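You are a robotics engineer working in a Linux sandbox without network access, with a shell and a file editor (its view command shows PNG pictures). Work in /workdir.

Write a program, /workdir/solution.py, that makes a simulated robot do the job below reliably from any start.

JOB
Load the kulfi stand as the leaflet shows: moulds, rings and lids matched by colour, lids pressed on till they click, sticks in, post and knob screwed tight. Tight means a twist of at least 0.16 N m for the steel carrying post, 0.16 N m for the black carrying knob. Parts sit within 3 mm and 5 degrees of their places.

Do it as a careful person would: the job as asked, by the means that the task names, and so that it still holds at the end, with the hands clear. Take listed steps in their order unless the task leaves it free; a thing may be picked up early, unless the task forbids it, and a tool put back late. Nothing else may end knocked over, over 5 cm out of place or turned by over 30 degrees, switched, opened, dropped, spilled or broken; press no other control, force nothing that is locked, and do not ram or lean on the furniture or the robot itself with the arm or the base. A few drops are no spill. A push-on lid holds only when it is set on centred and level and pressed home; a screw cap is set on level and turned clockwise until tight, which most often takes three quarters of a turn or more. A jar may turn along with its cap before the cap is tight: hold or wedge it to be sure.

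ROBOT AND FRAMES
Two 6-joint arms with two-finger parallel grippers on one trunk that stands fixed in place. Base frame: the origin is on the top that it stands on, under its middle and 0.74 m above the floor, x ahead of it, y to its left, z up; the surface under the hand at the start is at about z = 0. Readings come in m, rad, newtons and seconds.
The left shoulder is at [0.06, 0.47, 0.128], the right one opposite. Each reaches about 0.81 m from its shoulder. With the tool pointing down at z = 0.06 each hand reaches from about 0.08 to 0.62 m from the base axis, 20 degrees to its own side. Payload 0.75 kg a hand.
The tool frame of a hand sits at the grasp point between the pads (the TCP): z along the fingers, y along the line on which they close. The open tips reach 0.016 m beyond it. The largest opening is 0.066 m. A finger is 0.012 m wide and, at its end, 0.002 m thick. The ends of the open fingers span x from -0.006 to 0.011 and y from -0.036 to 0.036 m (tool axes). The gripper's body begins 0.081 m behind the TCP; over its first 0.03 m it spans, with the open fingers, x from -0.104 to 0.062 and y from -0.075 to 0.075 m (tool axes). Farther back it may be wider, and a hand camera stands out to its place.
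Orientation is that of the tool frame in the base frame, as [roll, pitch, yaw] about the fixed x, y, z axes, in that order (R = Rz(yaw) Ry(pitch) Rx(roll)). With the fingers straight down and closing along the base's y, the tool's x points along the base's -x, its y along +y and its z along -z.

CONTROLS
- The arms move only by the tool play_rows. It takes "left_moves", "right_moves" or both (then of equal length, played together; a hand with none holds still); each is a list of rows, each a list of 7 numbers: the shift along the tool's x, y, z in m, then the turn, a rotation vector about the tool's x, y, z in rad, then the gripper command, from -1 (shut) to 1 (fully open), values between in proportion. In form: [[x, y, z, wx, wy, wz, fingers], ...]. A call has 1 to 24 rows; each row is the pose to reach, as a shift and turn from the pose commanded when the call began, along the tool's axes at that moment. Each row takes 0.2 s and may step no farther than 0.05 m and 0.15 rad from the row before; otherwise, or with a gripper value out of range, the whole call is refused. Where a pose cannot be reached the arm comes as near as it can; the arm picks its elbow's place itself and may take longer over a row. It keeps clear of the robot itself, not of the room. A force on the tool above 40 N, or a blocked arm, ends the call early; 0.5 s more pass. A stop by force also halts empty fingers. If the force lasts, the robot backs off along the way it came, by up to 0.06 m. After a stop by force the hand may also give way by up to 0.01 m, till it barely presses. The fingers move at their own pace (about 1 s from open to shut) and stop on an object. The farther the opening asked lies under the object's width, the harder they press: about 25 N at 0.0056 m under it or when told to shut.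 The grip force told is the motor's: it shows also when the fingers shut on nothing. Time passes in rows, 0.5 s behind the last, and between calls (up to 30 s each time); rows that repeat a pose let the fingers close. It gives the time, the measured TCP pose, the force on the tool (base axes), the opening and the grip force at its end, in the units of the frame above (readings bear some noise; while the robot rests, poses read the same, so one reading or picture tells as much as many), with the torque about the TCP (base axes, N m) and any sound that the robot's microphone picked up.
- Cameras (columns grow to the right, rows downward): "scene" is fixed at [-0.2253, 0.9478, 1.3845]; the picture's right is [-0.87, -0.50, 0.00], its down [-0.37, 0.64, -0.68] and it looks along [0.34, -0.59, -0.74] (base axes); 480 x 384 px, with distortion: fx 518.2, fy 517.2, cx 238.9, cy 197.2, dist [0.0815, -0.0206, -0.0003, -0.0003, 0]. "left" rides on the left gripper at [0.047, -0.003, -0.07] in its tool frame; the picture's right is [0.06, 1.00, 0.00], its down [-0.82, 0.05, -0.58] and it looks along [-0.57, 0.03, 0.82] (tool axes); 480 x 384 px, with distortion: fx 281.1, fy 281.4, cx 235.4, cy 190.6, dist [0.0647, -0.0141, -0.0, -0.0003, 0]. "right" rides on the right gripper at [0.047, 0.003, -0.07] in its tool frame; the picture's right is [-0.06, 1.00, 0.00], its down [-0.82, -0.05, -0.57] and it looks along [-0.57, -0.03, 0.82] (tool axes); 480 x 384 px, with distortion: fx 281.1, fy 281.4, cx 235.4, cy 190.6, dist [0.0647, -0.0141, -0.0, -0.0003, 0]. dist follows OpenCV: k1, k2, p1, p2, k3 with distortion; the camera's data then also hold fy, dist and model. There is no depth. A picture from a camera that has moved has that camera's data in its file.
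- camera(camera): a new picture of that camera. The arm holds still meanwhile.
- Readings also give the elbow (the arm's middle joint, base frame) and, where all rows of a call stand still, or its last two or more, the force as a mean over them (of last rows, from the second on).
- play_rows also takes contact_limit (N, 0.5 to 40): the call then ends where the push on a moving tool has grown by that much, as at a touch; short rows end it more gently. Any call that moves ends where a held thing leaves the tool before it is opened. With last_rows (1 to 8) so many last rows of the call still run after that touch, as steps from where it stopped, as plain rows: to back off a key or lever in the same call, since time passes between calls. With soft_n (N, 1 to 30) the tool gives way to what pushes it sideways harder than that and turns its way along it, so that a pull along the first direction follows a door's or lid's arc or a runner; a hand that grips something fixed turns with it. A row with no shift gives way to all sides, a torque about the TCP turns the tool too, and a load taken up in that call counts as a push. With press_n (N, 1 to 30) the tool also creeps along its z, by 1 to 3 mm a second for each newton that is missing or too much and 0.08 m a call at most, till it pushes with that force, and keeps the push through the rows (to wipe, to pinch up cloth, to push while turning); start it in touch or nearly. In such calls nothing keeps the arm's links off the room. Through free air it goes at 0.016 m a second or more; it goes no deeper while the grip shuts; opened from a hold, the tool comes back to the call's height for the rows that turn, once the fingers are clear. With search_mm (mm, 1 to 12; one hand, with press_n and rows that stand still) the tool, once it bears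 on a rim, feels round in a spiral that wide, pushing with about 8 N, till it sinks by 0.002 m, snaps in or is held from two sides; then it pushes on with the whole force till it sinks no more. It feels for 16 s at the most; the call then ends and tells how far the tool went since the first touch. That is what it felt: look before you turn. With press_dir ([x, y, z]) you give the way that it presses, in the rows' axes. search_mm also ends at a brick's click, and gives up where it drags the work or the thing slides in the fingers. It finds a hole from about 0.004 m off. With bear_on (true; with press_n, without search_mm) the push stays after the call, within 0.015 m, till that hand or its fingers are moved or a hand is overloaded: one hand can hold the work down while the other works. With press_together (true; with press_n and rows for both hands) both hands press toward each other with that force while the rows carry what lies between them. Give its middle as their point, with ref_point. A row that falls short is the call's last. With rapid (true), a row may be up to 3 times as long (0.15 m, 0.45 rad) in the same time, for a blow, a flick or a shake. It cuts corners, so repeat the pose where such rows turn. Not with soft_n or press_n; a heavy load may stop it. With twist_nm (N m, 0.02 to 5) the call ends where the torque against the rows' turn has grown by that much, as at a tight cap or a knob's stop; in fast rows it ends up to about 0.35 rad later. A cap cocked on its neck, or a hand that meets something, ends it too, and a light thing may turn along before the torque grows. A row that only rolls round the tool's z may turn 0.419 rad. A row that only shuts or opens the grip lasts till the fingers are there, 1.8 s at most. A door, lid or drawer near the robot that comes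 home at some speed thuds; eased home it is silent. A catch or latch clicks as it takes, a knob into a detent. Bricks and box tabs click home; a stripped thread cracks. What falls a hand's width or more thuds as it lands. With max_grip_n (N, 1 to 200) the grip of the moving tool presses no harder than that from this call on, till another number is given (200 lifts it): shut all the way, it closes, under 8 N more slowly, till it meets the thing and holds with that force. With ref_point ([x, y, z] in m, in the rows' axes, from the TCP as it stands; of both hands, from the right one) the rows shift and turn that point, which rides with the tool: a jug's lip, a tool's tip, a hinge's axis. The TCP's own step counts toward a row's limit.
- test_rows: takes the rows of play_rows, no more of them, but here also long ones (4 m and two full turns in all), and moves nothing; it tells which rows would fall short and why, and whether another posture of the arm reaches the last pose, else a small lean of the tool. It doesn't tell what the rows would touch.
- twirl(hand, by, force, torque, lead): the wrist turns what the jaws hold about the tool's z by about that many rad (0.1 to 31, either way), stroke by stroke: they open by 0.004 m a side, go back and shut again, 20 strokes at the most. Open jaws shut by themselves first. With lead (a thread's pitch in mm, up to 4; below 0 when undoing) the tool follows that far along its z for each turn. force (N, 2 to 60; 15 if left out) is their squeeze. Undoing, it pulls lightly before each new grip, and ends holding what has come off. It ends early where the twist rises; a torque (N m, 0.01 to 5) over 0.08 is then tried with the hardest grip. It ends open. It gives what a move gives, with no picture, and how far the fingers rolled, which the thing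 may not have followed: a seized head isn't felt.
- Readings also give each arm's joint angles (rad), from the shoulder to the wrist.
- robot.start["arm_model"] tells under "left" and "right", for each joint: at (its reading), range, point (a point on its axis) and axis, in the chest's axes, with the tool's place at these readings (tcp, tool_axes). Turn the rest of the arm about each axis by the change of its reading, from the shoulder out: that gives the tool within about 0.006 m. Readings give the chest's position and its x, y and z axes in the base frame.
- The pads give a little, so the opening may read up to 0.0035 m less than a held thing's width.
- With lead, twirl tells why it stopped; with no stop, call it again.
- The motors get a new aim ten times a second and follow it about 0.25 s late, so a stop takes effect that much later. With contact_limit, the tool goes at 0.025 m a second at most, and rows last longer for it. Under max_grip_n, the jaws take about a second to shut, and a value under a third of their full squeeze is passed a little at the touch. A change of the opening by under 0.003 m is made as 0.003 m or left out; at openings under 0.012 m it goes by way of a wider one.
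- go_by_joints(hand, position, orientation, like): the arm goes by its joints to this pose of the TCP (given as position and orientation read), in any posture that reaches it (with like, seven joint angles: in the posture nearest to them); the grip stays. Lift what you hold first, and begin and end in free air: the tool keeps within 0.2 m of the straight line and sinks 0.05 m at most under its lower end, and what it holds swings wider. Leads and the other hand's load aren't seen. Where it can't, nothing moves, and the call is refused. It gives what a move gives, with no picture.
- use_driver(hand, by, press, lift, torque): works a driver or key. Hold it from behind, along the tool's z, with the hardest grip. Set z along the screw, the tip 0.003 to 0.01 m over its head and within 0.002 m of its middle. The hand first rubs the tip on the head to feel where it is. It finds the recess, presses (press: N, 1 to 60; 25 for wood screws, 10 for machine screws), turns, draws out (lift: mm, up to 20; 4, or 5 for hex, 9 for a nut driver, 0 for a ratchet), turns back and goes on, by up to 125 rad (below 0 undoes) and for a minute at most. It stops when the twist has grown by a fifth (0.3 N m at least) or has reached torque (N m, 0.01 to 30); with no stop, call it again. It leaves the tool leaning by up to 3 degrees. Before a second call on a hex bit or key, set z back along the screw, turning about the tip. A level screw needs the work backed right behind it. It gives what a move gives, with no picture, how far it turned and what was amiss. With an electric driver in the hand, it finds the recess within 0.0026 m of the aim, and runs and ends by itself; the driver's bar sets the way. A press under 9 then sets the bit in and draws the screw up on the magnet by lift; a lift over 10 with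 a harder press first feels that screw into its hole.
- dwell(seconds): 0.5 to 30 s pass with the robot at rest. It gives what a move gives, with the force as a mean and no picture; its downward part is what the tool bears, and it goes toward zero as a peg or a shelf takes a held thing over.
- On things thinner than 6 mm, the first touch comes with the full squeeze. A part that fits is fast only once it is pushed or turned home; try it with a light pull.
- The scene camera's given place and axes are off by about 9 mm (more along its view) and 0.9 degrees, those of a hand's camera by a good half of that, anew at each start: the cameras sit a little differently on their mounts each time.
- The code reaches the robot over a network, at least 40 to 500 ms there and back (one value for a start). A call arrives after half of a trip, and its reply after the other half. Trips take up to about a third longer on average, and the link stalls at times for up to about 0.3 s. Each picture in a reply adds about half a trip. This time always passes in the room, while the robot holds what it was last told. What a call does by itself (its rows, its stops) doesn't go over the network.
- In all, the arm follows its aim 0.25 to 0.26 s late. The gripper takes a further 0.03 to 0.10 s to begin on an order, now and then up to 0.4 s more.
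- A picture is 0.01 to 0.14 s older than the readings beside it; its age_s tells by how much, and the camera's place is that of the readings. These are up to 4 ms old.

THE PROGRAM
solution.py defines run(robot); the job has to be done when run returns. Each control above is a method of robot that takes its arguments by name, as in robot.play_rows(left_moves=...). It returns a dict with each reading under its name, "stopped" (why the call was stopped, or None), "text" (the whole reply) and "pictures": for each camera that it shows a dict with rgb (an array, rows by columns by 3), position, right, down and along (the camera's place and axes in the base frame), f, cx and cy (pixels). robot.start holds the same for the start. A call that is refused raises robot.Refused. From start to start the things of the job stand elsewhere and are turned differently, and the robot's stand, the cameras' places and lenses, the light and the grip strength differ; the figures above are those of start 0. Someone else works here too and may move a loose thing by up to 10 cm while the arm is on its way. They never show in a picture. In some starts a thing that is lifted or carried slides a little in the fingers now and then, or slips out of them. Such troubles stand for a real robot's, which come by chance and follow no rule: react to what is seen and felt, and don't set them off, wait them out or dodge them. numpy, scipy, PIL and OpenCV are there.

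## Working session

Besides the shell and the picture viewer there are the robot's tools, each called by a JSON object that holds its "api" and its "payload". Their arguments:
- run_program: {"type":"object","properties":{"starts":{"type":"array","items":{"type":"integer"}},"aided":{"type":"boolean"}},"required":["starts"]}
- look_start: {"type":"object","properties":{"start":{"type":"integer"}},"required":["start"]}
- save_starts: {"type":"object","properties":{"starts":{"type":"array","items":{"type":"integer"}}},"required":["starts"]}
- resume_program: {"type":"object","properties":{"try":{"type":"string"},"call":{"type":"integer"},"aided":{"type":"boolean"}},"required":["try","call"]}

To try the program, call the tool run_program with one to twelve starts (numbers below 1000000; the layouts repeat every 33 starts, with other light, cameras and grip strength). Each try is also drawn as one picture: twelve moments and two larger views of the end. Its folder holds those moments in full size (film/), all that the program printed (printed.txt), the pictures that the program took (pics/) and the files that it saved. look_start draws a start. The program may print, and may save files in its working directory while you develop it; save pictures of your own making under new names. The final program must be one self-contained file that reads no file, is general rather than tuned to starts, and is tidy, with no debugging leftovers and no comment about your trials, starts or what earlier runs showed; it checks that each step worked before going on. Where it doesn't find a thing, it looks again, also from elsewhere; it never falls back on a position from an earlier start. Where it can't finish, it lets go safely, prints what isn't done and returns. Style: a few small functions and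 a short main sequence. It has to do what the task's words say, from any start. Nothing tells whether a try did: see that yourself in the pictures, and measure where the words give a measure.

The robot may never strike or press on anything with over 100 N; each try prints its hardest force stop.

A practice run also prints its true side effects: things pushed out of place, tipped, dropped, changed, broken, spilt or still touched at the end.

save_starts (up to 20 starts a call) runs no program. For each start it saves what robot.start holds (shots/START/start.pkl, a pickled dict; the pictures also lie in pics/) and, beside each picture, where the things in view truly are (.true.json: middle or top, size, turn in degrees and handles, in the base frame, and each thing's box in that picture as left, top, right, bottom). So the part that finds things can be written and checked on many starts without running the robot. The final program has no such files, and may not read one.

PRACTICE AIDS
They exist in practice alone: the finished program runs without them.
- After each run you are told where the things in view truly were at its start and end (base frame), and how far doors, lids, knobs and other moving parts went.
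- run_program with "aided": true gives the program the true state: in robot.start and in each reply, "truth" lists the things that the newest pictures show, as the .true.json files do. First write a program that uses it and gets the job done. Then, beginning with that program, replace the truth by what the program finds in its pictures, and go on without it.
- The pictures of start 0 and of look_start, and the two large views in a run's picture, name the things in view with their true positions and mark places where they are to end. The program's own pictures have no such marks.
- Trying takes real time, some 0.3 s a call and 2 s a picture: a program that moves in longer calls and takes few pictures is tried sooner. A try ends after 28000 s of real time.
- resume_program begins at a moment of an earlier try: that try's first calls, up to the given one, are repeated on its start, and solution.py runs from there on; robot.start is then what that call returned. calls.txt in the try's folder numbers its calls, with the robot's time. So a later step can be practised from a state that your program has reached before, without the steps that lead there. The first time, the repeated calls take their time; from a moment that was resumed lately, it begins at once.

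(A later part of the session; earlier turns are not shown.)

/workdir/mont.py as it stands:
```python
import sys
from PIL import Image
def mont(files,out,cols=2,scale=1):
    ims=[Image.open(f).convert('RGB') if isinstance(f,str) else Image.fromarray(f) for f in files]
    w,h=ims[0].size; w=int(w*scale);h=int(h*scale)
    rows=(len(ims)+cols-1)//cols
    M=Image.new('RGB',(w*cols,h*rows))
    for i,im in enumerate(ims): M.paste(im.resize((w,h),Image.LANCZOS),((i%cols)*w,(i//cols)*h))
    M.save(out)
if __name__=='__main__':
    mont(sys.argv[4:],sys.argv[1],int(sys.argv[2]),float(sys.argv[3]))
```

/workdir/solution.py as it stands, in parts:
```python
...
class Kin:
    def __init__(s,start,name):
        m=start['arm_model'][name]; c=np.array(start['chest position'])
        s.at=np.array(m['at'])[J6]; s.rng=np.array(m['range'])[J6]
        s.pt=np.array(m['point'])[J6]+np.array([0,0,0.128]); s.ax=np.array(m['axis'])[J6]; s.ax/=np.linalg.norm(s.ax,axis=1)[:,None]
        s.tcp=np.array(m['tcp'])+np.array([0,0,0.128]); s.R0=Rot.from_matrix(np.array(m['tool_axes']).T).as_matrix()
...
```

```bash
cd /workdir && mkdir -p src && cat > src/a_head.py <<'E'
"""Load the kulfi stand: moulds, lids, sticks, post and knob.

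Both arms first calibrate their joints and hand cameras on the stand's six rings. Every part is then found by
fitting its outline in the hand pictures, measured again in the fingers, put in its place and checked there.
"""
import itertools

import cv2
import numpy as np
from scipy.optimize import least_squares
from scipy.spatial.transform import Rotation

UP = np.array([0.0, 0.0, 1.0])
COLOURS = ("red", "yellow", "green", "blue", "orange", "purple")  # anticlockwise round the stand


class Trouble(Exception):
    """A step did not work."""


# ---------------------------------------------------------------- poses (4 x 4 matrices)

def pose(position=(0, 0, 0), turn=(0, 0, 0)):
    T = np.eye(4)
    T[:3, :3] = cv2.Rodrigues(np.asarray(turn, float))[0]
    T[:3, 3] = position
    return T


def twist(x):
    return pose(x[:3], x[3:6])


def untwist(T):
    return np.r_[T[:3, 3], Rotation.from_matrix(T[:3, :3]).as_rotvec()]


def inv(T):
    return np.linalg.inv(T)


def apply(T, points):
    return np.asarray(points) @ T[:3, :3].T + T[:3, 3]


def shifted(T, by):
    return pose(by) @ T


def norm(v):
    return np.linalg.norm(v, axis=-1)


def unit(v):
    return v / np.maximum(norm(v), 1e-12)[..., None]


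def heading(angle):
    return np.stack([np.cos(angle), np.sin(angle), np.zeros_like(angle)], axis=-1)


def wrap(angle):
    return (angle + np.pi) % (2 * np.pi) - np.pi


def tool_pose(position, yaw, lean=0.0, roll=0.0):
    """Fingers down, the camera looking toward yaw, the fingers leaning that way by lean."""
    return pose(position, (0, 0, yaw)) @ pose(turn=(0, -lean, 0)) @ pose(turn=(roll, 0, 0)) @ np.diag([-1.0, 1, -1, 1])


def lean_of(T):
    return float(np.arccos(np.clip(T[2, 2], -1, 1)))

E
cat > src/b_arm.py <<'E'

# ---------------------------------------------------------------- the arms

JOINTS = [0, 1, 3, 4, 5, 6]
FRICTION = np.array([4.5, 9.0, 7.5, 2.5, 3.0, 6.0]) * 1e-3  # rad by which each joint trails its aim
SAG = np.array([0.0, 10.0, 8.0, 0.0, 0.0, 0.0]) * 1e-3  # rad by which it hangs below it
WIDEST = 0.066
REACH = 0.597  # shoulder to wrist, with the elbow still a little bent


class Arm:
    """One arm. Poses are true ones: the readings corrected by the calibration."""

    def __init__(self, robot, name):
        self.robot, self.name, self.reading = robot, name, robot.start
        model = robot.start["arm_model"][name]
        chest = np.array(robot.start["chest position"])
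        self.rest = np.array(model["at"])[JOINTS]
        self.limits = np.array(model["range"])[JOINTS]
        self.points = np.array(model["point"])[JOINTS] + chest
        self.axes = unit(np.array(model["axis"])[JOINTS])
        self.rest_tool = pose(model["tcp"] + chest, Rotation.from_matrix(np.transpose(model["tool_axes"])).as_rotvec())
        self.shoulder = self.points[1]
        self.hand_length = norm(self.rest_tool[:3, 3] - self.points[4])
        self.side = np.sign(self.shoulder[1])
        self.mount = inv(self.read_tool()) @ camera_pose(robot.start["pictures"][name])
        self.errors = np.zeros(12)  # six joint offsets, then the camera's shift and turn on its mount
        self.aim = self.joints() - SAG
        self.opening = WIDEST
        self.balance = None

    def forward(self, q):
        """The tool's pose and the Jacobian."""
        T, points, axes = np.eye(4), [], []
        for point, axis, angle in zip(self.points, self.axes, q - self.rest):
            points.append(apply(T, point))
            axes.append(T[:3, :3] @ axis)
            step = pose(turn=axis * angle)
            step[:3, 3] = point - step[:3, :3] @ point
            T = T @ step
        T = T @ self.rest_tool
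        return T, np.vstack([np.cross(axes, T[:3, 3] - np.array(points)).T, np.transpose(axes)])

    def stretch(self, T):
        return norm(T[:3, 3] - self.hand_length * T[:3, 2] - self.shoulder)

    def bearing(self, position):
        return np.arctan2(position[1] - self.shoulder[1], position[0] - self.shoulder[0])

    def solve(self, T, near=None):
        """The joint readings at which the tool is truly at T, or None."""
        if self.stretch(T) > REACH + 0.006:
            return None
        q = np.array([self.axes[0, 2] * self.bearing(T[:3, 3]), 0.1, 1.4, 0, 1.4, 0] if near is None else near)
        for _ in range(50):
            now, J = self.forward(q + self.errors[:6])
            miss = np.r_[T[:3, 3] - now[:3, 3], untwist(T @ inv(now))[3:]]
            if np.abs(miss).max() < 2e-5:
                inside = (q > self.limits[:, 0] + 0.03).all() and (q < self.limits[:, 1] - 0.03).all()
                return q if inside else None
            step = np.linalg.solve(J.T @ J + 1e-6 * np.eye(6), J.T @ miss)
            q = q + step / max(1.0, np.abs(step).max() / 0.4)
        return None

    def value(self, key):
        return np.array(self.reading[f"{self.name}_{key}"])

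    def joints(self):
        return self.value("joint angles")[JOINTS]

    def read_tool(self):
        return pose(self.value("position"), Rotation.from_euler("xyz", self.value("orientation")).as_rotvec())

    def correction(self, q, errors):
        return self.forward(q + errors[:6])[0] @ inv(self.forward(q)[0])

    def tool(self):
        return self.correction(self.joints(), self.errors) @ self.read_tool()

    def true_camera(self, q, given, errors):
        return self.correction(q, errors) @ given @ twist(errors[6:])

    def call(self, control, **options):
        """Runs a control that moves, and keeps the aim within the play that the joints' friction leaves."""
        self.reading = getattr(self.robot, control)(**options)
        free = self.joints() - SAG
        self.aim = np.clip(self.aim, free - 1.3 * FRICTION, free + 1.3 * FRICTION)
        return self.reading

    def play(self, aims, **options):
        """Sends joint aims as rows; tells why the arm was stopped, if it was."""
        for first in range(0, len(aims), 24):
            back = inv(self.forward(self.aim)[0])
            batch = aims[first:first + 24]
            grip = 2 * self.opening / WIDEST - 1
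            rows = [[*untwist(back @ self.forward(q)[0]).tolist(), grip] for q in batch]
            self.aim = batch[-1]
            stopped = self.call("play_rows", **{self.name + "_moves": rows}, **options)["stopped"]
            if stopped:
                return stopped
        return None

    def between(self, A, B, share):
        """A pose on the way from A to B, swinging about the shoulder where they are far apart."""
        a, b = self.bearing(A[:3, 3]), self.bearing(B[:3, 3])
        axis = pose(self.shoulder)
        A, B = (pose(turn=(0, 0, -angle)) @ inv(axis) @ T for angle, T in ((a, A), (b, B)))
        rolls = [np.arctan2(-T[0, 1], T[1, 1]) for T in (A, B)]
        A, B = (T @ pose(turn=(0, 0, roll)) for T, roll in zip((A, B), rolls))
        T = A @ twist(share * untwist(inv(A) @ B)) @ pose(turn=(0, 0, -rolls[0] - share * (rolls[1] - rolls[0])))
        return axis @ pose(turn=(0, 0, a + share * (b - a))) @ T

    def route(self, targets, step):
        """Joint readings along the targets, a row apart, starting and ending gently; None if out of reach."""
        A, q, path = self.tool(), self.joints(), []
        for B in targets:
            fine = [self.between(A, B, share) for share in np.linspace(0, 1, 9)]
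            moves = np.array([untwist(inv(a) @ b) for a, b in zip(fine, fine[1:])])
            rows = 8 * max(norm(moves[:, :3]).max() / step, norm(moves[:, 3:]).max() / 0.11)
            weights = np.ones(1) if rows < 0.4 else np.r_[0.5, np.ones(int(rows)), 0.5]
            for share in np.cumsum(weights) / weights.sum():
                q = self.solve(self.between(A, B, share), q)
                if q is None:
                    return None
                path.append(q)
            A = B
        return path

    def move(self, *targets, step=0.036, **options):
        """Goes through the targets, each joint's aim leading it by its friction."""
        path = self.route(targets, step)
        if path is None:
            raise Trouble(f"the {self.name} arm cannot reach")
        aims, last = [], self.joints()
        lead = self.aim - last
        for q in path:
            going = np.abs(q - last) > 0.0015
            lead = np.where(going, np.sign(q - last) * FRICTION - SAG, lead)
            aims.append(q + lead)
            last = np.where(going, q, last)
        return self.play(aims, **options)

    def settle(self, T, point=(0, 0, 0), within=0.001, tries=5):
        """Corrects until that point of the tool lies where T puts it; gives what is left."""
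        for attempt in range(tries + 1):
            miss = apply(T, point) - apply(self.tool(), point)
            if norm(miss * [1, 1, 0.5]) < within or attempt == tries:
                return miss
            self.nudge(T, point)

    def nudge(self, T, point=(0, 0, 0)):
        """One small step toward T that moves as few joints as it can."""
        now, q = self.tool(), self.joints()
        J = self.forward(q + self.errors[:6])[1]
        J[:3] += np.cross(J[3:].T, apply(now, point) - now[:3, 3]).T
        weight = np.array([1, 1, 0.6, 0.04, 0.04, 0.02])
        miss = np.r_[apply(T, point) - apply(now, point), untwist(T @ inv(now))[3:]] * weight
        J, best = J * weight[:, None], (np.inf, None)
        for used in itertools.product((False, True), repeat=6):
            part = J * used
            change = np.linalg.solve(part.T @ part + 2e-4 * np.eye(6), part.T @ miss)
            cost = norm(miss - J @ change) ** 2 + (0.002 * norm(part)) ** 2
            if any(used) and cost < best[0]:
                best = cost, change
        change = best[1]
        return self.play([np.where(change != 0, q + change + np.sign(change) * FRICTION - SAG, self.aim)])

    def set_fingers(self, opening, **options):
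        self.opening = float(np.clip(opening, 0, WIDEST))
        self.play([self.aim], **options)
        return float(self.value("width"))

    def look(self):
        return View(self.robot.camera(camera=self.name)["pictures"][self.name], self)

E
cat > src/c_vis.py <<'E'

# ---------------------------------------------------------------- pictures and outlines

TABLE_COLOUR = np.array([160.0, 126.0, 114.0])
PAINTS = {  # hue from, to; saturation from, to; brightness from, to; after white balance on the table
    "red": (-14, 10, 0.52, 1, 35, 999),
    "orange": (12, 30, 0.70, 1, 75, 999),
    "yellow": (33, 58, 0.60, 1, 50, 999),
    "green": (80, 155, 0.36, 1, 25, 999),
    "blue": (198, 238, 0.40, 1, 30, 999),
    "purple": (255, 305, 0.32, 1, 28, 999),
    "kulfi": (29, 52, 0.30, 0.60, 70, 999),
    "white": (-50, 310, 0, 0.20, 115, 999),
    "black": (-50, 310, 0, 0.45, 0, 62),
    "table": (-2, 22, 0.20, 0.40, 85, 215),
}


def camera_pose(picture):
    axes = np.transpose([picture["right"], picture["down"], picture["along"]])
    return pose(picture["position"], Rotation.from_matrix(axes).as_rotvec())


def sample(image, pixels, outside=0):
    pixels = np.asarray(pixels, np.float32)
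    return cv2.remap(image, pixels[..., 0], pixels[..., 1], cv2.INTER_LINEAR, borderValue=outside)


class View:
    """A hand camera's picture, with the camera's true pose."""

    def __init__(self, picture, arm):
        self.arm, self.lens, self.q, self.given = arm, picture, arm.joints(), camera_pose(picture)
        self.width = float(arm.value("width"))
        self.update()
        self.rgb = cv2.GaussianBlur(picture["rgb"].astype(np.float32), (0, 0), 0.7)
        self.rgb *= self.white_balance()
        self.hsv = cv2.cvtColor(self.rgb, cv2.COLOR_RGB2HSV)
        self.hsv[..., 0] = (self.hsv[..., 0] + 50) % 360 - 50
        self.masks = {}
        self.clear = self.beside_fingers()

    def update(self):
        self.camera = self.arm.true_camera(self.q, self.given, self.arm.errors)
        self.tool = self.arm.correction(self.q, self.arm.errors) @ self.given @ inv(self.arm.mount)

    def white_balance(self):
        """Channel gains that give the table its usual colour; kept from earlier where little table shows."""
        pixels = self.rgb[::4, ::4].reshape(-1, 3) + 1
        tint, usual = np.log(pixels[:, ::2] / pixels[:, 1:2]), np.log(TABLE_COLOUR[::2] / TABLE_COLOUR[1])
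        centre = usual if self.arm.balance is None else usual - np.log(self.arm.balance[::2] / self.arm.balance[1])
        for spread in (0.14, 0.1, 0.07, 0.05) if self.arm.balance is None else (0.05,):
            table = (norm(tint - centre) < spread) & (pixels[:, 1] > 60)
            centre = np.median(tint[table], axis=0) if table.any() else centre
        if table.mean() > 0.15:
            self.arm.balance = (TABLE_COLOUR / np.median(pixels[table], axis=0)).astype(np.float32)
        return 1.0 if self.arm.balance is None else self.arm.balance

    def beside_fingers(self):
        """1 where the picture is not taken up by the fingers."""
        clear = np.ones(self.rgb.shape[:2], np.float32)
        return clear

    def mask(self, *paints):
        for paint in paints:
            if paint not in self.masks:
                low, high = np.reshape(PAINTS[paint], (3, 2)).T
                self.masks[paint] = ((self.hsv >= low) & (self.hsv <= high)).all(axis=2).astype(np.float32)
        return np.maximum.reduce([self.masks[paint] for paint in paints]) * self.clear

    def project(self, points):
        local = (np.asarray(points) - self.camera[:3, 3]) @ self.camera[:3, :3]
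        flat = local[..., :2] / np.maximum(local[..., 2:], 1e-3)
        r2, lens = np.minimum((flat ** 2).sum(-1, keepdims=True), 2.0), self.lens
        flat = flat * (1 + lens["dist"][0] * r2 + lens["dist"][1] * r2 ** 2)
        return flat * [lens["f"], lens["fy"]] + [lens["cx"], lens["cy"]]

    def edges(self, mask, pixels, normals, span):
        """Where the mask's colour ends along each normal, to a fraction of a pixel; and which were found."""
        steps = np.arange(-span - 3, span + 3.1, 0.5)
        line = pixels[:, None] + normals[:, None] * steps[:, None]
        rgb, inside, clear = sample(self.rgb, line), sample(mask, line), sample(self.clear, line)
        slope = np.pad(norm(rgb[:, 2:] - rgb[:, :-2]), ((0, 0), (1, 1)))
        score = slope[:, 6:-6] * np.maximum(inside[:, 1:-11], inside[:, 3:-9])
        score *= (1 - np.minimum(inside[:, 12:], inside[:, 9:-3])) * np.exp(-0.5 * (steps[6:-6] / span) ** 2)
        score *= (clear[:, 12:] > 0.99) & (clear[:, :-12] > 0.99)
        best = score.argmax(axis=1) + 6
        a, b, c = (slope[np.arange(len(best)), best + i] for i in (-1, 0, 1))
        found = (score.max(axis=1) > 3) & (b >= a) & (b >= c)
        offset = steps[best] + 0.25 * (a - c) / np.minimum(a - 2 * b + c, -1e-6)
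        return pixels + normals * np.where(found, offset, 0)[:, None], found


class Cone:
    """A round piece of a thing: radii r0 and r1 at heights z0 and z1 of the thing's frame; or such a hole."""

    def __init__(self, paints, z0, r0, z1, r1, hole=False, at=(0, 0, 0)):
        self.paints, self.z0, self.r0, self.z1, self.r1, self.hole, self.at = paints, z0, r0, z1, r1, hole, np.array(at)

    def outline(self, eye):
        """Points of the outline as seen from eye, the direction it runs in, and the way out of the material."""
        eye, slope = eye - self.at, (self.r1 - self.r0) / (self.z1 - self.z0)
        out = heading(np.linspace(0, 2 * np.pi, 48, endpoint=False))
        level = self.r0 + slope * (eye[2] - self.z0)
        low = ((out @ eye > level) != self.hole) == (eye[2] > (self.z0 + self.z1) / 2)
        points = out * np.where(low, self.r0, self.r1)[:, None] + np.outer(np.where(low, self.z0, self.z1), UP)
        along = np.cross(UP, out)
        if not self.hole and norm(eye[:2]) > abs(level):
            share = np.linspace(0, 1, int((self.z1 - self.z0) / 0.003) + 2)[1:-1, None]
            for sign in (-1, 1):
                way = heading(np.arctan2(eye[1], eye[0]) + sign * np.arccos(level / norm(eye[:2])))
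                a, b = way * self.r0 + UP * self.z0, way * self.r1 + UP * self.z1
                points, out = np.vstack([points, a + share * (b - a)]), np.vstack([out, 0 * share + way])
                along = np.vstack([along, 0 * share + unit(b - a)])
        return points + self.at, along, (slope * UP - out if self.hole else out - slope * UP)


def trace(view, shape, T, span):
    """Pairs the shape's outline with edges in the picture: model points, edge pixels, normals, share found."""
    eye, pieces, shown = apply(inv(T), view.camera[:3, 3]), [], 0
    for cone in shape:
        points, along, out = cone.outline(eye)
        pixels = view.project(apply(T, points))
        normals = unit(view.project(apply(T, points + 1e-5 * along)) - pixels)[:, ::-1] * [1, -1]
        normals *= np.sign(((view.project(apply(T, points + 1e-5 * out)) - pixels) * normals).sum(1))[:, None]
        edge, found = view.edges(view.mask(*cone.paints), pixels, normals, span)
        shown += int((sample(view.clear, pixels[None]) > 0.99).sum())
        pieces.append((points[found], edge[found], normals[found]))
    return (*(np.concatenate(x) for x in zip(*pieces)), shown)


class Fit:
    """A shape's pose fitted to its outline in some views. play: how far each of the six freedoms may give."""

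    def __init__(self, views, shape, T, play, spans=(8, 5, 3, 2)):
        play, x = np.maximum(play, 1e-7), np.zeros(6)
        for span in spans:
            traces = [trace(view, shape, T @ twist(x), span) for view in views]

            def misses(x):
                S = T @ twist(x)
                return np.concatenate([((view.project(apply(S, points)) - edge) * normals).sum(1)
                                       for view, (points, edge, normals, _) in zip(views, traces)])

            for scale in (span / 2, span / 4, span / 5):
                miss = misses(x)
                J = np.transpose([(misses(x + d) - miss) / 1e-6 for d in 1e-6 * np.eye(6)])
                weight = 1 / (1 + (miss / scale) ** 2)
                self.information = J.T @ (J * weight[:, None])
                x = x - np.linalg.solve(self.information + np.diag(play ** -2.0), J.T @ (miss * weight) + x / play ** 2)
        self.pose = T @ twist(x)
        self.position = self.pose[:3, 3]
        self.count = int((np.abs(misses(x)) < 0.8).sum())
        self.share = self.count / max(1, sum(t[3] for t in traces))

E
cat > src/d_stand.py <<'E'

# ---------------------------------------------------------------- the stand and the calibration

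RING_SPREAD, RING_TOP = 0.068, 0.047
RING_PLACES = dict(zip(COLOURS, RING_SPREAD * heading(np.arange(6) * np.pi / 3)))
RINGS = [Cone((colour,), RING_TOP - 0.0074, r0, RING_TOP, r1, hole, at) for colour, at in RING_PLACES.items()
         for r0, r1, hole in ((0.0248, 0.0248, False), (0.0177, 0.0183, True))]
ERROR_SIZES = np.r_[0.025, 0.01, 0.01, 0.06, 0.04, 0.07, [0.007] * 3, [0.01] * 3]
CELL = 0.003


def floor_grid(centre, half, height):
    """A level square of points, CELL apart, indexed by x and then y."""
    steps = np.arange(-half, half + 1e-9, CELL)
    return np.stack(np.meshgrid(steps + centre[0], steps + centre[1], [height], indexing="ij"), axis=-1)[:, :, 0]


def band(inner, outer):
    """A kernel that averages over the ring between two radii."""
    steps = np.arange(-int(outer / CELL), int(outer / CELL) + 1) * CELL
    radius = np.hypot(*np.meshgrid(steps, steps))
    kernel = ((radius >= inner) & (radius <= outer)).astype(np.float32)
    return kernel / kernel.sum()


def spot_stand(view, near, half):
    """The stand's rough pose in one view, from the pattern of its coloured rings; or None."""
    grid = floor_grid(near, half + 0.1, RING_TOP - 0.003)
    pixels, rings = view.project(grid), []
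    for colour in COLOURS:
        flat = sample(view.mask(colour), pixels)
        rings.append(cv2.filter2D(flat, -1, band(0.017, 0.026)) - 0.3 * cv2.filter2D(flat, -1, band(0, 0.012)))
    slack = [cv2.dilate(ring, np.ones((5, 5))) + 0.2 * ring for ring in rings]
    best = (0, None, None)
    for yaw in np.radians(np.arange(0, 360, 5)):
        cells = np.round(RING_SPREAD * heading(yaw + np.arange(6) * np.pi / 3)[:, :2] / CELL).astype(int)
        total = sum(np.roll(ring, -cell, axis=(0, 1)) for ring, cell in zip(slack, cells))[33:-33, 33:-33]
        if total.max() > best[0]:
            middle = np.add(np.unravel_index(total.argmax(), total.shape), 33)
            best = total.max(), pose(grid[tuple(middle)] * [1, 1, 0], (0, 0, yaw)), middle + cells
    if best[0] < 2:
        return None
    model, seen = [], []
    for ring, (i, j), place in zip(rings, best[2], RING_PLACES.values()):
        patch = ring[i - 4:i + 5, j - 4:j + 5]
        if patch.max() > 0.4:
            model.append(place + grid[0, 0, 2] * UP)
            seen.append(pixels[i - 4:i + 5, j - 4:j + 5][np.unravel_index(patch.argmax(), patch.shape)])
    if len(seen) < 3:
        return None
    play = np.r_[0.03, 0.03, 0.015, 0.06, 0.06, 0.2] / 2
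    x = least_squares(lambda x: np.r_[(view.project(apply(best[1] @ twist(x), model)) - seen).ravel(), x / play],
                      np.zeros(6), loss="soft_l1", f_scale=2, x_scale=play).x
    return best[1] @ twist(x)


def sight_stand(view, near, half):
    """The empty stand fitted in one view with all six freedoms, or None."""
    rough = spot_stand(view, near, half)
    if rough is not None:
        fit = Fit([view], RINGS, rough, np.r_[[0.03] * 3, [0.15] * 3], spans=(6, 5, 4, 3, 2))
        if fit.count > 170 and fit.share > 0.5:
            return fit
    return None


def adjust(arms, sightings):
    """Fits the arms' errors and the stand's place to the sightings; gives the stand's pose and each misfit."""
    noise = np.diag(np.r_[[0.0004] * 3, [0.001] * 3] ** 2)
    scales = [inv(np.linalg.cholesky(0.25 * inv(fit.information) + noise)) for _, fit, _ in sightings]
    first = sightings[0][1].pose

    def stand_of(x):
        return pose((x[-3], x[-2], 0), (0, 0, x[-1]))

    def misses(x):
        errors, back = dict(zip(arms, x[:-3].reshape(-1, 12))), inv(stand_of(x))
        return np.array([scale @ untwist(back @ view.arm.true_camera(view.q, view.given, errors[view.arm]) @ seen)
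                         for (view, _, seen), scale in zip(sightings, scales)])

    sizes = np.tile(ERROR_SIZES, len(arms))
    start = np.r_[np.concatenate([arm.errors for arm in arms]), first[:2, 3], np.arctan2(first[1, 0], first[0, 0])]
    x = least_squares(lambda x: np.r_[misses(x).ravel(), x[:-3] / sizes], start, loss="soft_l1", f_scale=2.5,
                      x_scale=np.r_[sizes, 0.01, 0.01, 0.05], ftol=1e-5).x
    for arm, errors in zip(arms, x[:-3].reshape(-1, 12)):
        arm.errors = errors
    return stand_of(x), norm(misses(x))


def eye_on(arm, point, distance, yaw, lean, roll=0.0, ray=(-0.24, 0, 0.97)):
    """The tool pose whose camera sees the point along that ray (tool axes), yaw counted from the shoulder."""
    T = tool_pose((0, 0, 0), arm.bearing(point) + yaw, lean, roll)
    return shifted(T, point - apply(T, arm.mount[:3, 3] + distance * np.array(ray)))


def park(arm):
    place = arm.shoulder * [1, 1, 0] + [0.3, 0.04 * arm.side, 0.27]
    arm.move(tool_pose(place, arm.bearing(place), 0.15))


def find_stand(arm):
    """Looks over the middle of the table until the stand shows."""
    for x, y in ((0.33, 0), (0.25, 0.08), (0.41, 0.08), (0.41, -0.08), (0.25, -0.08), (0.17, 0)):
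        arm.move(eye_on(arm, np.array([x, y, 0.0]), 0.42, 0, 0.3))
        view = arm.look()
        fit = sight_stand(view, (x, y), 0.2)
        if fit:
            return view, fit, inv(view.camera) @ fit.pose
    raise Trouble("the stand is nowhere to be seen")


def calibration_poses(arm, centre):
    """Views of the stand from wrist postures that differ as much as the reach allows."""
    for yaw, lean, roll in ((0, 0.75, 0), (0.6, 0.5, 0.3), (1.4, 0.3, 0.1), (0.7, 0.2, -0.35), (0, -0.25, 0),
                            (-0.7, 0.2, 0.35), (-1.4, 0.3, -0.1), (-0.6, 0.5, -0.3), (0, 0.3, 0)):
        for extra, distance in itertools.product(np.arange(0, 0.7, 0.07), (0.25, 0.29, 0.33, 0.38)):
            T = eye_on(arm, centre + RING_TOP * UP, distance, yaw, lean, roll)
            T = pose(centre) @ pose(turn=-extra * heading(arm.bearing(centre) + np.pi / 2)) @ pose(-centre) @ T
            if T[2, 3] > 0.185 and arm.stretch(T) < REACH - 0.005 and arm.route([T], 0.036):
                yield T
                break


def calibrate(arms):
    """Calibrates both arms on the stand and gives the stand's pose."""
    sightings = []
    for arm in arms:
        arm.move(shifted(arm.tool(), max(0.0, 0.22 - arm.tool()[2, 3]) * UP))
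    park(arms[1])
    for arm in arms:
        sightings.append(find_stand(arm))
        stand, misfit = adjust(arms, sightings)
        for T in calibration_poses(arm, stand[:3, 3]):
            arm.move(T)
            view = arm.look()
            fit = sight_stand(view, stand[:2, 3], 0.07)
            if fit:
                sightings.append((view, fit, inv(view.camera) @ fit.pose))
                stand, misfit = adjust(arms, sightings)
            note("calib", arm.name, fit and (fit.count, round(fit.share, 2)), stand[:2, 3], misfit.round(1))
        park(arm)
    return stand

E
cat > src/dev.py <<'E'

import pickle, time, os
np.set_printoptions(precision=4, suppress=True, linewidth=220)
NOTES = []
class Logged:
    def __init__(s, robot):
        s.r = robot; s.start = robot.start; s.Refused = robot.Refused; s.log = []; Logged.me = s
    def __getattr__(s, fn):
        def f(**k):
            r = getattr(s.r, fn)(**k)
            s.log.append((fn, k, r))
            extra = {a: b for a, b in r.items() if not (a in s.start or a in ('taken', 'truth') or 'joints allow' in a)}
            if extra or r['stopped']: note('  !', fn, r['stopped'], extra)
            return r
        return f
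def note(*a):
    NOTES.append('%4d ' % len(Logged.me.log) + ' '.join(str(round(x, 4) if isinstance(x, float) else x) for x in a))
def dump(**extra):
    open('notes.txt', 'w').write('\n'.join(NOTES) + '\n')
    pickle.dump((Logged.me.start, Logged.me.log, extra), open('log.pkl', 'wb'))
def truth_of(name):
    for fn, k, r in Logged.me.log[::-1] + [(0, 0, Logged.me.start)]:
        if 'truth' in r: return [t for t in r['truth'] if name in t['name']]
E
cat > ex/m1.py <<'E'
def run(robot):
    robot = Logged(robot)
    L, R = arms = [Arm(robot, n) for n in ('left', 'right')]
    try:
        stand = calibrate(arms)
        for a in arms: note(a.name, np.degrees(a.errors[:6]), a.errors[6:9]*1e3, np.degrees(a.errors[9:]))
        note(untwist(stand), truth_of('stand'))
        def shots(arm, p, tag, lst):
            for d, yaw, lean in lst:
                T = eye_on(arm, np.array(p), d, yaw, lean)
                if T[2,3] < p[2]+0.02 or not arm.route([T],0.036): note('skip',tag,d,yaw,lean); continue
                arm.move(T); m=[]
                for i in range(5):
                    m.append((T[:3,3]-arm.tool()[:3,3])*1e3)
                    if norm(m[-1])<0.7: break
                    arm.nudge(T)
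                arm.look(); note(tag, *[x.round(1) for x in m])
            arm.move(shifted(arm.tool(), (0.2-arm.tool()[2,3])*UP))
        shots(L, (0.46,0.375,0.11), 'post', [(0.25,0,0),(0.16,0,0),(0.16,0,0.4),(0.19,0,0.7),(0.16,1.2,0.3)])
        shots(L, (0.36,0.39,0.02), 'knob', [(0.25,0,0),(0.15,0,0),(0.2,0,0.45)])
        shots(L, (0.333,0.28,0.09), 'mould', [(0.25,0,0.3),(0.14,0,0.2),(0.19,0,0.6)])
        shots(L, (0.343,-0.012,0.06), 'hub', [(0.14,0,0.1),(0.2,0,0.6)])
        park(L)
        shots(R, (0.446,-0.353,0.09), 'stick', [(0.2,0,0),(0.13,0,0.1),(0.16,0,0.6)])
        shots(R, (0.349,-0.324,0.014), 'lid', [(0.25,0,0),(0.13,0,0.0),(0.17,0,0.45)])
        for a in arms:
            park(a)
            for w in (0.066,0.05,0.04,0.026,0.012,0.0,0.066):
                a.set_fingers(w); a.look(); note('w', a.name, a.value('width'))
        robot.camera(camera='scene')
    finally:
        dump(errors=[a.errors for a in arms])
E
cat > build.sh <<'E'
#!/bin/bash
# usage: build.sh main.py
cd /workdir; cat src/[a-w]_*.py src/dev.py $1 > solution.py; cat src/[a-w]_*.py src/dev.py > lib.py; python3 -c "import solution"
E
chmod +x build.sh; ./build.sh ex/m1.py; python3 - <<'E'
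from lib import *
s=pickle.load(open('shots/0/start.pkl','rb'))
class Rb: start=s
a=Arm(Rb,'left')
for px in ((134,266),(160,303)):
    c=s['pictures']['scene'];C=camera_pose(c);d=C[:3,:3]@[(px[0]-c['cx'])/c['f'],(px[1]-c['cy'])/c['f'],1]
    for z in (0.01,0.11): print(C[:3,3]+d*(z-C[2,3])/d[2])
t=time.time();v=View(s['pictures']['left'],a);f=sight_stand(v,(0.33,0),0.2);print(f.count,f.share,untwist(f.pose),time.time()-t)
t=time.time();print(len(list(calibration_poses(a,np.array([0.343,-0.012,0])))),time.time()-t)
print(adjust([a],[(v,f,inv(v.camera)@f.pose)]))
E
```

```text
[0.5475 0.2843 0.01  ]
[0.4913 0.3326 0.11  ]
[0.3953 0.353  0.01  ]
[0.3501 0.3963 0.11  ]
330 0.55 [ 0.3398 -0.0182 -0.0144 -0.0274  0.0004 -1.5518] 0.16176867485046387
9 0.19722509384155273
(array([[ 0.0257,  0.9997,  0.    ,  0.346 ],
       [-0.9997,  0.0257,  0.    , -0.0083],
       [ 0.    ,  0.    ,  1.    ,  0.    ],
       [ 0.    ,  0.    ,  0.    ,  1.    ]]), array([0.0859]))
```

```bash
cd /workdir && sed -i 's/(0.46,0.375,0.11)/(0.49,0.34,0.12)/; s/(0.36,0.39,0.02)/(0.39,0.35,0.02)/; s/\[(0.25,0,0),(0.15,0,0),(0.2,0,0.45)\]/[(0.25,0,0),(0.17,0.3,0),(0.24,0.3,0.45)]/' ex/m1.py && ./build.sh ex/m1.py
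```

```text
(no output)
```

{"api": "run_program", "payload": {"starts": [0], "aided": true}}

```text
start 0: the program crashed; ended at 112 s after 46 calls; force stops 0; side effects: none; picture: runs/005_start0/film.png
truly, at the start (base frame, m): kulfi stand middle [0.343, -0.012, 0.034], turned -90.0 degrees; red kulfi mould middle [0.413, 0.149, 0.054], turned -88.0 degrees; kulfi stick middle [0.489, -0.252, 0.051], turned -113.0 degrees; yellow kulfi mould middle [0.333, 0.28, 0.048], turned 24.0 degrees; kulfi stick middle [0.468, -0.302, 0.051], turned -113.0 degrees; green kulfi mould middle [0.488, 0.153, 0.054], turned -88.0 degrees; kulfi stick middle [0.446, -0.353, 0.051], turned -113.0 degrees; blue kulfi mould middle [0.167, 0.2, 0.048], turned -6.0 degrees; kulfi stick middle [0.545, -0.275, 0.051], turned -113.0 degrees; orange kulfi mould middle [0.41, 0.229, 0.054], turned -88.0 degrees; kulfi stick middle [0.523, -0.326, 0.051], turned -113.0 degrees; purple kulfi mould middle [0.485, 0.232, 0.054], turned -88.0 degrees; kulfi stick middle [0.501, -0.376, 0.051], turned -113.0 degrees; red mould lid middle [0.349, -0.324, 0.007], turned -21.0 degrees; yellow mould lid middle [0.221, -0.396, 0.007], turned -75.0 degrees; green mould lid middle [0.109, -0.129, 0.007], turned -42.0 degrees
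truly, at the end (base frame, m): kulfi stand middle [0.343, -0.012, 0.034], turned -90.0 degrees; red kulfi mould middle [0.413, 0.149, 0.054], turned -88.0 degrees; kulfi stick middle [0.489, -0.252, 0.051], turned -113.0 degrees; kulfi stick middle [0.468, -0.302, 0.051], turned -113.0 degrees; green kulfi mould middle [0.488, 0.153, 0.054], turned -88.0 degrees; kulfi stick middle [0.446, -0.353, 0.051], turned -113.0 degrees; blue kulfi mould middle [0.167, 0.2, 0.048], turned -6.0 degrees; kulfi stick middle [0.545, -0.275, 0.051], turned -113.0 degrees; kulfi stick middle [0.523, -0.326, 0.051], turned -113.0 degrees; purple kulfi mould middle [0.485, 0.232, 0.054], turned -88.0 degrees; kulfi stick middle [0.501, -0.376, 0.051], turned -113.0 degrees; red mould lid middle [0.349, -0.324, 0.007], turned -21.0 degrees; yellow mould lid middle [0.221, -0.396, 0.007], turned -75.0 degrees; green mould lid middle [0.109, -0.129, 0.007], turned -42.0 degrees; blue mould lid middle [0.336, -0.412, 0.007], turned -13.0 degrees; orange mould lid middle [0.275, -0.186, 0.007], turned 149.0 degrees
Traceback (most recent call last):
  File "solution.py", line 588, in run
    shots(L, (0.49,0.34,0.12), 'post', [(0.25,0,0),(0.16,0,0),(0.16,0,0.4),(0.19,0,0.7),(0.16,1.2,0.3)])
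    ~~~~~^^^^^^^^^^^^^^^^^^^^^^^^^^^^^^^^^^^^^^^^^^^^^^^^^^^^^^^^^^^^^^^^^^^^^^^^^^^^^^^^^^^^^^^^^^^^^^^
  File "solution.py", line 585, in shots
    arm.nudge(T)
    ~~~~~~~~~^^^
  File "solution.py", line 236, in nudge
    if any(used) and cost < best[0]:
                     ^^^^^^^^^^^^^^
ValueError: The truth value of an array with more than one element is ambiguous. Use a.any() or a.all()
```

```bash
cd /workdir; cat $(ls -d runs/* | tail -1)/notes.txt | cut -c1-260
```

```text
   7 calib left (330, 0.57) [ 0.3394 -0.0119] [0.9 0.6]
   9 calib left (301, 0.6) [ 0.3408 -0.0125] [1.2 1.3 1. ]
  11 calib left (300, 0.64) [ 0.3404 -0.0115] [1.1 1.8 1.4 1.3]
  13 calib left (269, 0.6) [ 0.3404 -0.0113] [1.1 1.7 1.7 1.7 2.2]
  15 calib left (282, 0.56) [ 0.3406 -0.0114] [1.  1.7 1.9 1.9 2.  1.3]
  17 calib left (251, 0.55) [ 0.3408 -0.0112] [1.2 1.4 2.4 1.9 2.1 1.3 1.7]
  19 calib left (313, 0.62) [ 0.3409 -0.0109] [1.4 1.6 2.6 1.9 2.  1.5 1.4 1.6]
  21 calib left (257, 0.53) [ 0.3408 -0.0108] [1.6 1.9 2.6 2.  1.9 1.6 1.5 1.2 1.7]
  23 calib left (263, 0.61) [ 0.3408 -0.0108] [1.6 1.9 2.8 2.  1.8 1.5 1.6 1.3 1.7 2.1]
  28 calib right (362, 0.64) [ 0.3442 -0.0088] [1.6 1.9 2.8 2.1 1.8 1.5 1.6 1.3 1.7 2.1 1.  0.5]
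  30 calib right (356, 0.64) [ 0.3447 -0.0083] [1.6 2.1 2.8 2.  1.9 1.5 1.4 1.2 1.7 2.1 1.5 1.5 1.3]
  32 calib right (327, 0.66) [ 0.3445 -0.0083] [1.6 2.3 2.9 1.9 2.  1.6 1.2 1.2 1.7 2.2 1.5 1.9 1.3 2.3]
  34 calib right (309, 0.64) [ 0.3443 -0.0084] [1.6 2.3 2.9 1.9 2.  1.6 1.2 1.2 1.7 2.2 1.3 2.3 1.3 2.3 1.1]
  36 calib right (322, 0.63) [ 0.3445 -0.0082] [1.6 2.3 2.9 1.9 2.  1.6 1.2 1.2 1.7 2.2 1.1 2.6 1.2 2.3 1.  1.3]
  38 calib right (311, 0.66) [ 0.3445 -0.0082] [1.7 2.4 2.9 1.9 2.1 1.7 1.1 1.1 1.7 2.2 0.9 2.2 1.7 2.5 1.1 1.3 2.9]
  40 calib right (317, 0.65) [ 0.3446 -0.008 ] [1.7 2.6 3.  1.9 2.2 1.7 1.  1.1 1.7 2.2 1.  2.5 2.1 2.4 1.4 1.3 2.5 2.1]
  42 calib right (342, 0.67) [ 0.3445 -0.008 ] [1.7 2.6 3.  1.9 2.2 1.8 1.  1.1 1.7 2.2 0.9 2.2 2.2 2.7 1.3 1.4 2.4 2.4 2.3]
  44 calib right (305, 0.66) [ 0.3445 -0.008 ] [1.7 2.6 3.  1.9 2.2 1.7 1.  1.1 1.7 2.2 0.8 2.3 2.2 2.8 1.2 1.4 2.4 2.4 2.3 1.2]
  45 left [-0.4517 -0.0727  0.1319 -0.4937  0.9565 -1.1867] [  1.9545   5.6336 -12.8144] [-0.8653 -0.2028 -0.1845]
  45 right [-0.6935 -0.2702 -0.062   3.246  -0.7023  5.7537] [5.6524 0.8427 2.8486] [-0.1254  0.2676  0.3113]
  45 [ 0.3445 -0.008   0.      0.      0.     -1.562 ] [{'name': 'kulfi stand', 'centre': [0.343, -0.012, 0.034], 'size': [0.196, 0.196, 0.068], 'yaw': -90.0, 'tilt': 0, 'foot_top_z': [0.0, 0.068]}]
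```

```bash
cd /workdir && python3 - <<'E'
import re
p='src/b_arm.py';s=open(p).read()
s=s.replace("(0.002 * norm(part)) ** 2","0.002 ** 2 * (part ** 2).sum()")
s=s.replace('''    def correction(self, q, errors):
        return self.forward(q + errors[:6])[0] @ inv(self.forward(q)[0])

    def tool(self):
        return self.correction(self.joints(), self.errors) @ self.read_tool()

    def true_camera(self, q, given, errors):
        return self.correction(q, errors) @ given @ twist(errors[6:])
''','''    def tool(self):
        q = self.joints()
        return self.forward(q + self.errors[:6])[0] @ inv(self.forward(q)[0]) @ self.read_tool()
''')
s=s.replace('''        T = T @ self.rest_tool
        return T, np.vstack([np.cross(axes, T[:3, 3] - np.array(points)).T, np.transpose(axes)])''','''        T = T @ self.rest_tool
        return T, np.vstack([np.cross(axes, T[:3, 3] - np.array(points)).T, np.transpose(axes)])''')
open(p,'w').write(s)
p='src/c_vis.py';s=open(p).read()
s=s.replace('''        self.arm, self.lens, self.q, self.given = arm, picture, arm.joints(), camera_pose(picture)
''','''        self.arm, self.lens, self.q = arm, picture, arm.joints()
        self.given = inv(arm.forward(self.q)[0]) @ camera_pose(picture)
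''')
s=s.replace('''        self.camera = self.arm.true_camera(self.q, self.given, self.arm.errors)
        self.tool = self.arm.correction(self.q, self.arm.errors) @ self.given @ inv(self.arm.mount)
''','''        """Takes the poses of tool and camera from the arm's calibration as it stands now."""
        T, self.jacobian = self.arm.forward(self.q + self.arm.errors[:6])
        self.tool = T @ self.given @ inv(self.arm.mount)
        self.camera = T @ self.given @ twist(self.arm.errors[6:])
''')
open(p,'w').write(s)
p='src/d_stand.py';s=open(p).read()
a=s.index('def adjust');b=s.index('def eye_on')
s=s[:a]+'''def motion_of(T, point):
    """Turns a small shift of a point and turn about it, in base axes, into a twist of the frame T."""
    R, lever = T[:3, :3].T, np.cross(np.eye(3), T[:3, 3] - point).T
    return np.block([[R, R @ lever], [np.zeros((3, 3)), R]])


def adjust(arms, sightings):
    """Fits the arms' errors and the stand's place to the sightings; gives the stand's pose and each misfit."""
    noise = np.diag(np.r_[[0.0004] * 3, [0.001] * 3] ** 2)
    prior = np.r_[np.tile(ERROR_SIZES, len(arms)), 1, 1, 1] ** -2.0
    first = sightings[0][1].pose
    stand = pose(first[:3, 3] * [1, 1, 0], (0, 0, np.arctan2(first[1, 0], first[0, 0])))
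    for round_ in range(12):
        H, misfits = np.diag(prior), []
        gradient = prior * np.r_[np.concatenate([arm.errors for arm in arms]), 0, 0, 0]
        for view, fit, seen in sightings:
            view.update()
            J, first_column = np.zeros((6, len(prior))), 12 * arms.index(view.arm)
            J[:, first_column:first_column + 6] = motion_of(stand, view.tool[:3, 3]) @ view.jacobian
            J[:, first_column + 6:first_column + 12] = motion_of(seen, np.zeros(3))
            J[[0, 1, 5], [-3, -2, -1]] = -1
            weight = inv(0.25 * inv(fit.information) + noise)
            miss = untwist(inv(stand) @ view.camera @ seen)
            misfits.append(np.sqrt(miss @ weight @ miss))
            weight /= 1 + (misfits[-1] / 5) ** 2 * (round_ > 2)
            H, gradient = H + J.T @ weight @ J, gradient + J.T @ weight @ miss
        step = -np.linalg.solve(H, gradient)
        for arm, change in zip(arms, step[:-3].reshape(-1, 12)):
            arm.errors = arm.errors + change
        stand = stand @ pose((step[-3], step[-2], 0), (0, 0, step[-1]))
    return stand, np.array(misfits)


'''+s[b:]
open(p,'w').write(s)
E
./build.sh ex/m1.py; cat > replay.py <<'E'
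from lib import *
import glob
def load(run):
    d=glob.glob(f'/workdir/runs/{run}*')[0] if '/' not in run else run
    s,log,extra=pickle.load(open(d+'/log.pkl','rb'))
    class Rb: start=s
    Logged(type('X',(),dict(start=s,Refused=Exception)))
    arms=[Arm(Rb,n) for n in ('left','right')]
    if 'errors' in extra:
        for a,e in zip(arms,extra['errors']): a.errors=e
    views={};last=s
    for i,(fn,k,r) in enumerate(log):
        if 'clock' in r: last=r
        if fn=='camera' and k['camera']!='scene':
            a=arms[k['camera']=='right'];a.reading=last
            views[i+1]=View(r['pictures'][a.name],a)
    return s,log,extra,arms,views
E
python3 - <<'E'
from replay import *
s,log,extra,arms,V=load('005')
S=[]
for a in arms: a.errors=np.zeros(12)
for i,v in V.items():
    v.update();f=sight_stand(v,(0.33,0),0.1)
    if f: S.append((v,f,inv(v.camera)@f.pose))
t=time.time();print(adjust(arms,S),time.time()-t)
for a in arms: print(np.degrees(a.errors[:6]), a.errors[6:9]*1e3, np.degrees(a.errors[9:]))
E
```

```text
(array([[ 0.0089,  1.    ,  0.    ,  0.3444],
       [-1.    ,  0.0089,  0.    , -0.008 ],
       [ 0.    ,  0.    ,  1.    ,  0.    ],
       [ 0.    ,  0.    ,  0.    ,  1.    ]]), array([1.6137, 2.6244, 3.2046, 1.335 , 2.0231, 1.7559, 0.5826, 1.0211, 1.8125, 1.8875, 0.9094, 2.3196, 2.2105, 2.9475, 1.2173, 1.3387, 2.3178, 2.1881, 2.3425, 1.2189])) 0.12792491912841797
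[-0.4466 -0.053   0.1087 -0.4935  0.9759 -1.1384] [  1.9631   5.6886 -12.902 ] [-0.8628 -0.2261 -0.1499]
[-0.6896 -0.2655 -0.0624  3.2476 -0.7036  5.7361] [5.7247 0.8748 2.8096] [-0.1218  0.2505  0.3185]
```

{"api": "run_program", "payload": {"starts": [0]}}

```text
start 0: the program ran to its end; ended at 191 s after 194 calls; force stops 0; side effects: none; picture: runs/006_start0/film.png
truly, at the start (base frame, m): kulfi stand middle [0.343, -0.012, 0.034], turned -90.0 degrees; red kulfi mould middle [0.413, 0.149, 0.054], turned -88.0 degrees; kulfi stick middle [0.489, -0.252, 0.051], turned -113.0 degrees; yellow kulfi mould middle [0.333, 0.28, 0.048], turned 24.0 degrees; kulfi stick middle [0.468, -0.302, 0.051], turned -113.0 degrees; green kulfi mould middle [0.488, 0.153, 0.054], turned -88.0 degrees; kulfi stick middle [0.446, -0.353, 0.051], turned -113.0 degrees; blue kulfi mould middle [0.167, 0.2, 0.048], turned -6.0 degrees; kulfi stick middle [0.545, -0.275, 0.051], turned -113.0 degrees; orange kulfi mould middle [0.41, 0.229, 0.054], turned -88.0 degrees; kulfi stick middle [0.523, -0.326, 0.051], turned -113.0 degrees; purple kulfi mould middle [0.485, 0.232, 0.054], turned -88.0 degrees; kulfi stick middle [0.501, -0.376, 0.051], turned -113.0 degrees; red mould lid middle [0.349, -0.324, 0.007], turned -21.0 degrees; yellow mould lid middle [0.221, -0.396, 0.007], turned -75.0 degrees; green mould lid middle [0.109, -0.129, 0.007], turned -42.0 degrees
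truly, at the end (base frame, m): kulfi stand middle [0.343, -0.012, 0.034], turned -90.0 degrees; red kulfi mould middle [0.413, 0.149, 0.054], turned -88.0 degrees; kulfi stick middle [0.489, -0.252, 0.051], turned -113.0 degrees; yellow kulfi mould middle [0.333, 0.28, 0.048], turned 24.0 degrees; kulfi stick middle [0.468, -0.302, 0.051], turned -113.0 degrees; green kulfi mould middle [0.488, 0.153, 0.054], turned -88.0 degrees; kulfi stick middle [0.446, -0.353, 0.051], turned -113.0 degrees; blue kulfi mould middle [0.167, 0.2, 0.048], turned -6.0 degrees; kulfi stick middle [0.545, -0.275, 0.051], turned -113.0 degrees; orange kulfi mould middle [0.41, 0.229, 0.054], turned -88.0 degrees; kulfi stick middle [0.523, -0.326, 0.051], turned -113.0 degrees; purple kulfi mould middle [0.485, 0.232, 0.054], turned -88.0 degrees; kulfi stick middle [0.501, -0.376, 0.051], turned -113.0 degrees; red mould lid middle [0.349, -0.324, 0.007], turned -21.0 degrees; yellow mould lid middle [0.221, -0.396, 0.007], turned -75.0 degrees; green mould lid middle [0.109, -0.129, 0.007], turned -42.0 degrees
```

```bash
cd /workdir; cat $(ls -d runs/* | tail -1)/notes.txt | grep -v calib | cut -c1-200
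```

```text
  45 left [-0.4942 -0.0283  0.0826 -0.4979  0.97   -1.1652] [  2.0986   5.8319 -12.8179] [-0.8498 -0.249  -0.1451]
  45 right [-0.7441 -0.2051 -0.1602  3.2671 -0.6551  5.6841] [5.8035 0.8435 3.0254] [-0.1388  0.214   0.2921]
  45 [ 0.3449 -0.0079  0.      0.      0.     -1.5619] None
  49 post [ 1.5 -2.7  0.8] [-1.4 -0.1 -0.1] [ 0.   0.4 -0.2]
  56 post [-1.9 -0.5 -2.6] [-0.5 -0.4  1.3] [0.6 0.1 1.3] [ 0.2  0.6 -1. ] [-1.8 -0.1 -2.5]
  63 post [-0.8  0.3 -0.2] [ 0.6 -1.4  0.8] [-0.9  0.5  0.1] [ 0.4  0.9 -0.1] [ 1.1 -0.7  0.2]
  70 post [ 0.7 -0.2 -2. ] [ 1.   0.1 -1. ] [-0.7 -0.3 -1. ] [-0.3  0.2  0.8] [ 0.5 -1.  -2.4]
  77 post [-0.7 -0.9  2.3] [ 0.3 -0.1  0.8] [-0.8  0.8 -0.6] [ 0.1  0.2 -1.7] [ 0.9 -0.1 -0.3]
  81 knob [ 0.4 -1.6 -0.7] [ 0.  -0.1 -0. ]
  84 knob [-0.5 -0.9 -0.9] [-0.2 -0.1  0.3]
  88 knob [-0.2 -0.6 -2.3] [1.1 1.2 0.9] [-0.2 -0.3  0.5]
  96 mould [ 0.8  0.5 -1.5] [ 0.5  0.8 -0.7] [ 0.2  0.6 -1.2] [-0.5 -0.1 -1. ] [ 0.3  0.5 -0.7]
 101 mould [ 1.6 -0.1 -1.2] [-1.   0.6 -0.7] [-1.4  0.6 -0.6] [-0.4 -0.1 -0.3]
 108 mould [-3.   0.6 -2.3] [ 0.3 -0.7 -1. ] [-0.4 -0.9  1.5] [ 1.9 -0.3 -1. ] [ 0.1  1.3 -0.6]
 116 hub [-2.2 -1.9  5.9] [-1.8  0.8  5.1] [ 0.1 -0.7  5.4] [ 0.4 -0.8  2. ] [-0.7  0.6  0.6]
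 123 hub [ 2.4 -0.6 -5.7] [ 1.4 -0.6 -5.7] [ 0.1  0.4 -2.1] [-0.1 -0.7 -0.8] [-0.  -1.1  0.2]
 132 stick [ 0.4  0.9 -0.6] [-0.7 -0.  -0.4] [-0.6 -0.4 -0.5] [ 0.7 -0.2 -0.5] [ 0.6  0.6 -0.2]
 139 stick [-1.3  0.6  0.4] [ 2.1 -0.3  2.7] [-0.5  0.3  2.7] [-0.  -0.1  1.6] [ 0.3 -0.5  1.5]
 144 stick [ 0.5  0.9 -1.4] [0.1 0.9 0.6] [0.3 0.6 1. ] [-0.6 -0.3  0.1]
 152 lid [ 0.2 -0.3 -1.1] [ 0.2 -0.3 -1.1] [ 0.1 -0.4 -1. ] [ 0.1 -0.4 -1. ] [ 0.  -0.5 -1. ]
 155 lid [ 0.3  0.6 -1.4] [-0.3  0.1 -0.3]
 162 lid [ 0.7 -0.7 -1. ] [0.6 0.6 0.5] [ 0.4 -0.1  0.8] [-0.9 -0.1 -1.5] [ 0.2 -0.4 -0.6]
 165   ! play_rows None {'left_mean force': [-4.2, 0.26, -3.23], 'right_mean force': [1.16, -0.71, -2.58]}
 166 w left 0.0659
 167   ! play_rows None {'left_mean force': [-2.13, 0.32, -2.08], 'right_mean force': [1.02, -0.72, -2.56]}
 168 w left 0.05
 169   ! play_rows None {'left_mean force': [-2.42, 0.2, -2.32], 'right_mean force': [0.84, -0.23, -2.59]}
 170 w left 0.0399
 171   ! play_rows None {'left_mean force': [-2.61, 0.47, -2.31], 'right_mean force': [1.08, -0.46, -2.43]}
 172 w left 0.026
 173   ! play_rows None {'left_mean force': [-2.98, 0.02, -1.97], 'right_mean force': [1.06, -0.21, -2.29]}
 174 w left 0.012
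 175   ! play_rows None {'left_mean force': [-3.2, 0.0, -2.26], 'right_mean force': [0.93, 0.18, -2.26]}
 176 w left 0.0
 177   ! play_rows None {'left_mean force': [-1.9, 0.44, -1.47], 'right_mean force': [1.05, -0.2, -2.11]}
 178 w left 0.0659
 180   ! play_rows None {'left_mean force': [-1.63, 0.53, -1.24], 'right_mean force': [-3.26, 1.13, -2.77]}
 181 w right 0.0659
 182   ! play_rows None {'left_mean force': [-1.38, 0.49, -0.85], 'right_mean force': [-3.37, 0.98, -3.04]}
 183 w right 0.05
 184   ! play_rows None {'left_mean force': [-1.23, 0.37, -0.4], 'right_mean force': [-2.66, 0.99, -1.82]}
 185 w right 0.0399
 186   ! play_rows None {'left_mean force': [-1.27, 0.22, -0.8], 'right_mean force': [-1.17, 0.2, -1.25]}
 187 w right 0.026
 188   ! play_rows None {'left_mean force': [-1.02, 0.66, -0.64], 'right_mean force': [-1.75, 0.77, -1.26]}
 189 w right 0.012
 190   ! play_rows None {'left_mean force': [-1.06, 0.16, -0.74], 'right_mean force': [-3.2, 0.75, -3.01]}
 191 w right 0.0
 192   ! play_rows None {'left_mean force': [-0.85, 0.73, -0.62], 'right_mean force': [-1.68, 0.28, -1.56]}
 193 w right 0.0659
```

```bash
cd /workdir && sed -i "s/or 'joints allow' in a/or 'joints allow' in a or 'mean force' in a/" src/dev.py && python3 - <<'E'
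from replay import *
from mont import mont
s,log,extra,arms,V=load('006')
ims=[]
for i in (56,63,70,77,84,88,101,108,116,123,139,144):
    im=cv2.resize(V[i].lens['rgb'][:200,140:340],None,fx=2.4,fy=2.4,interpolation=cv2.INTER_CUBIC);cv2.putText(im,str(i),(5,20),0,.7,(255,255,0),2);ims.append(im)
mont(ims,'v/a.png',4)
E
```

```text
(no output)
```

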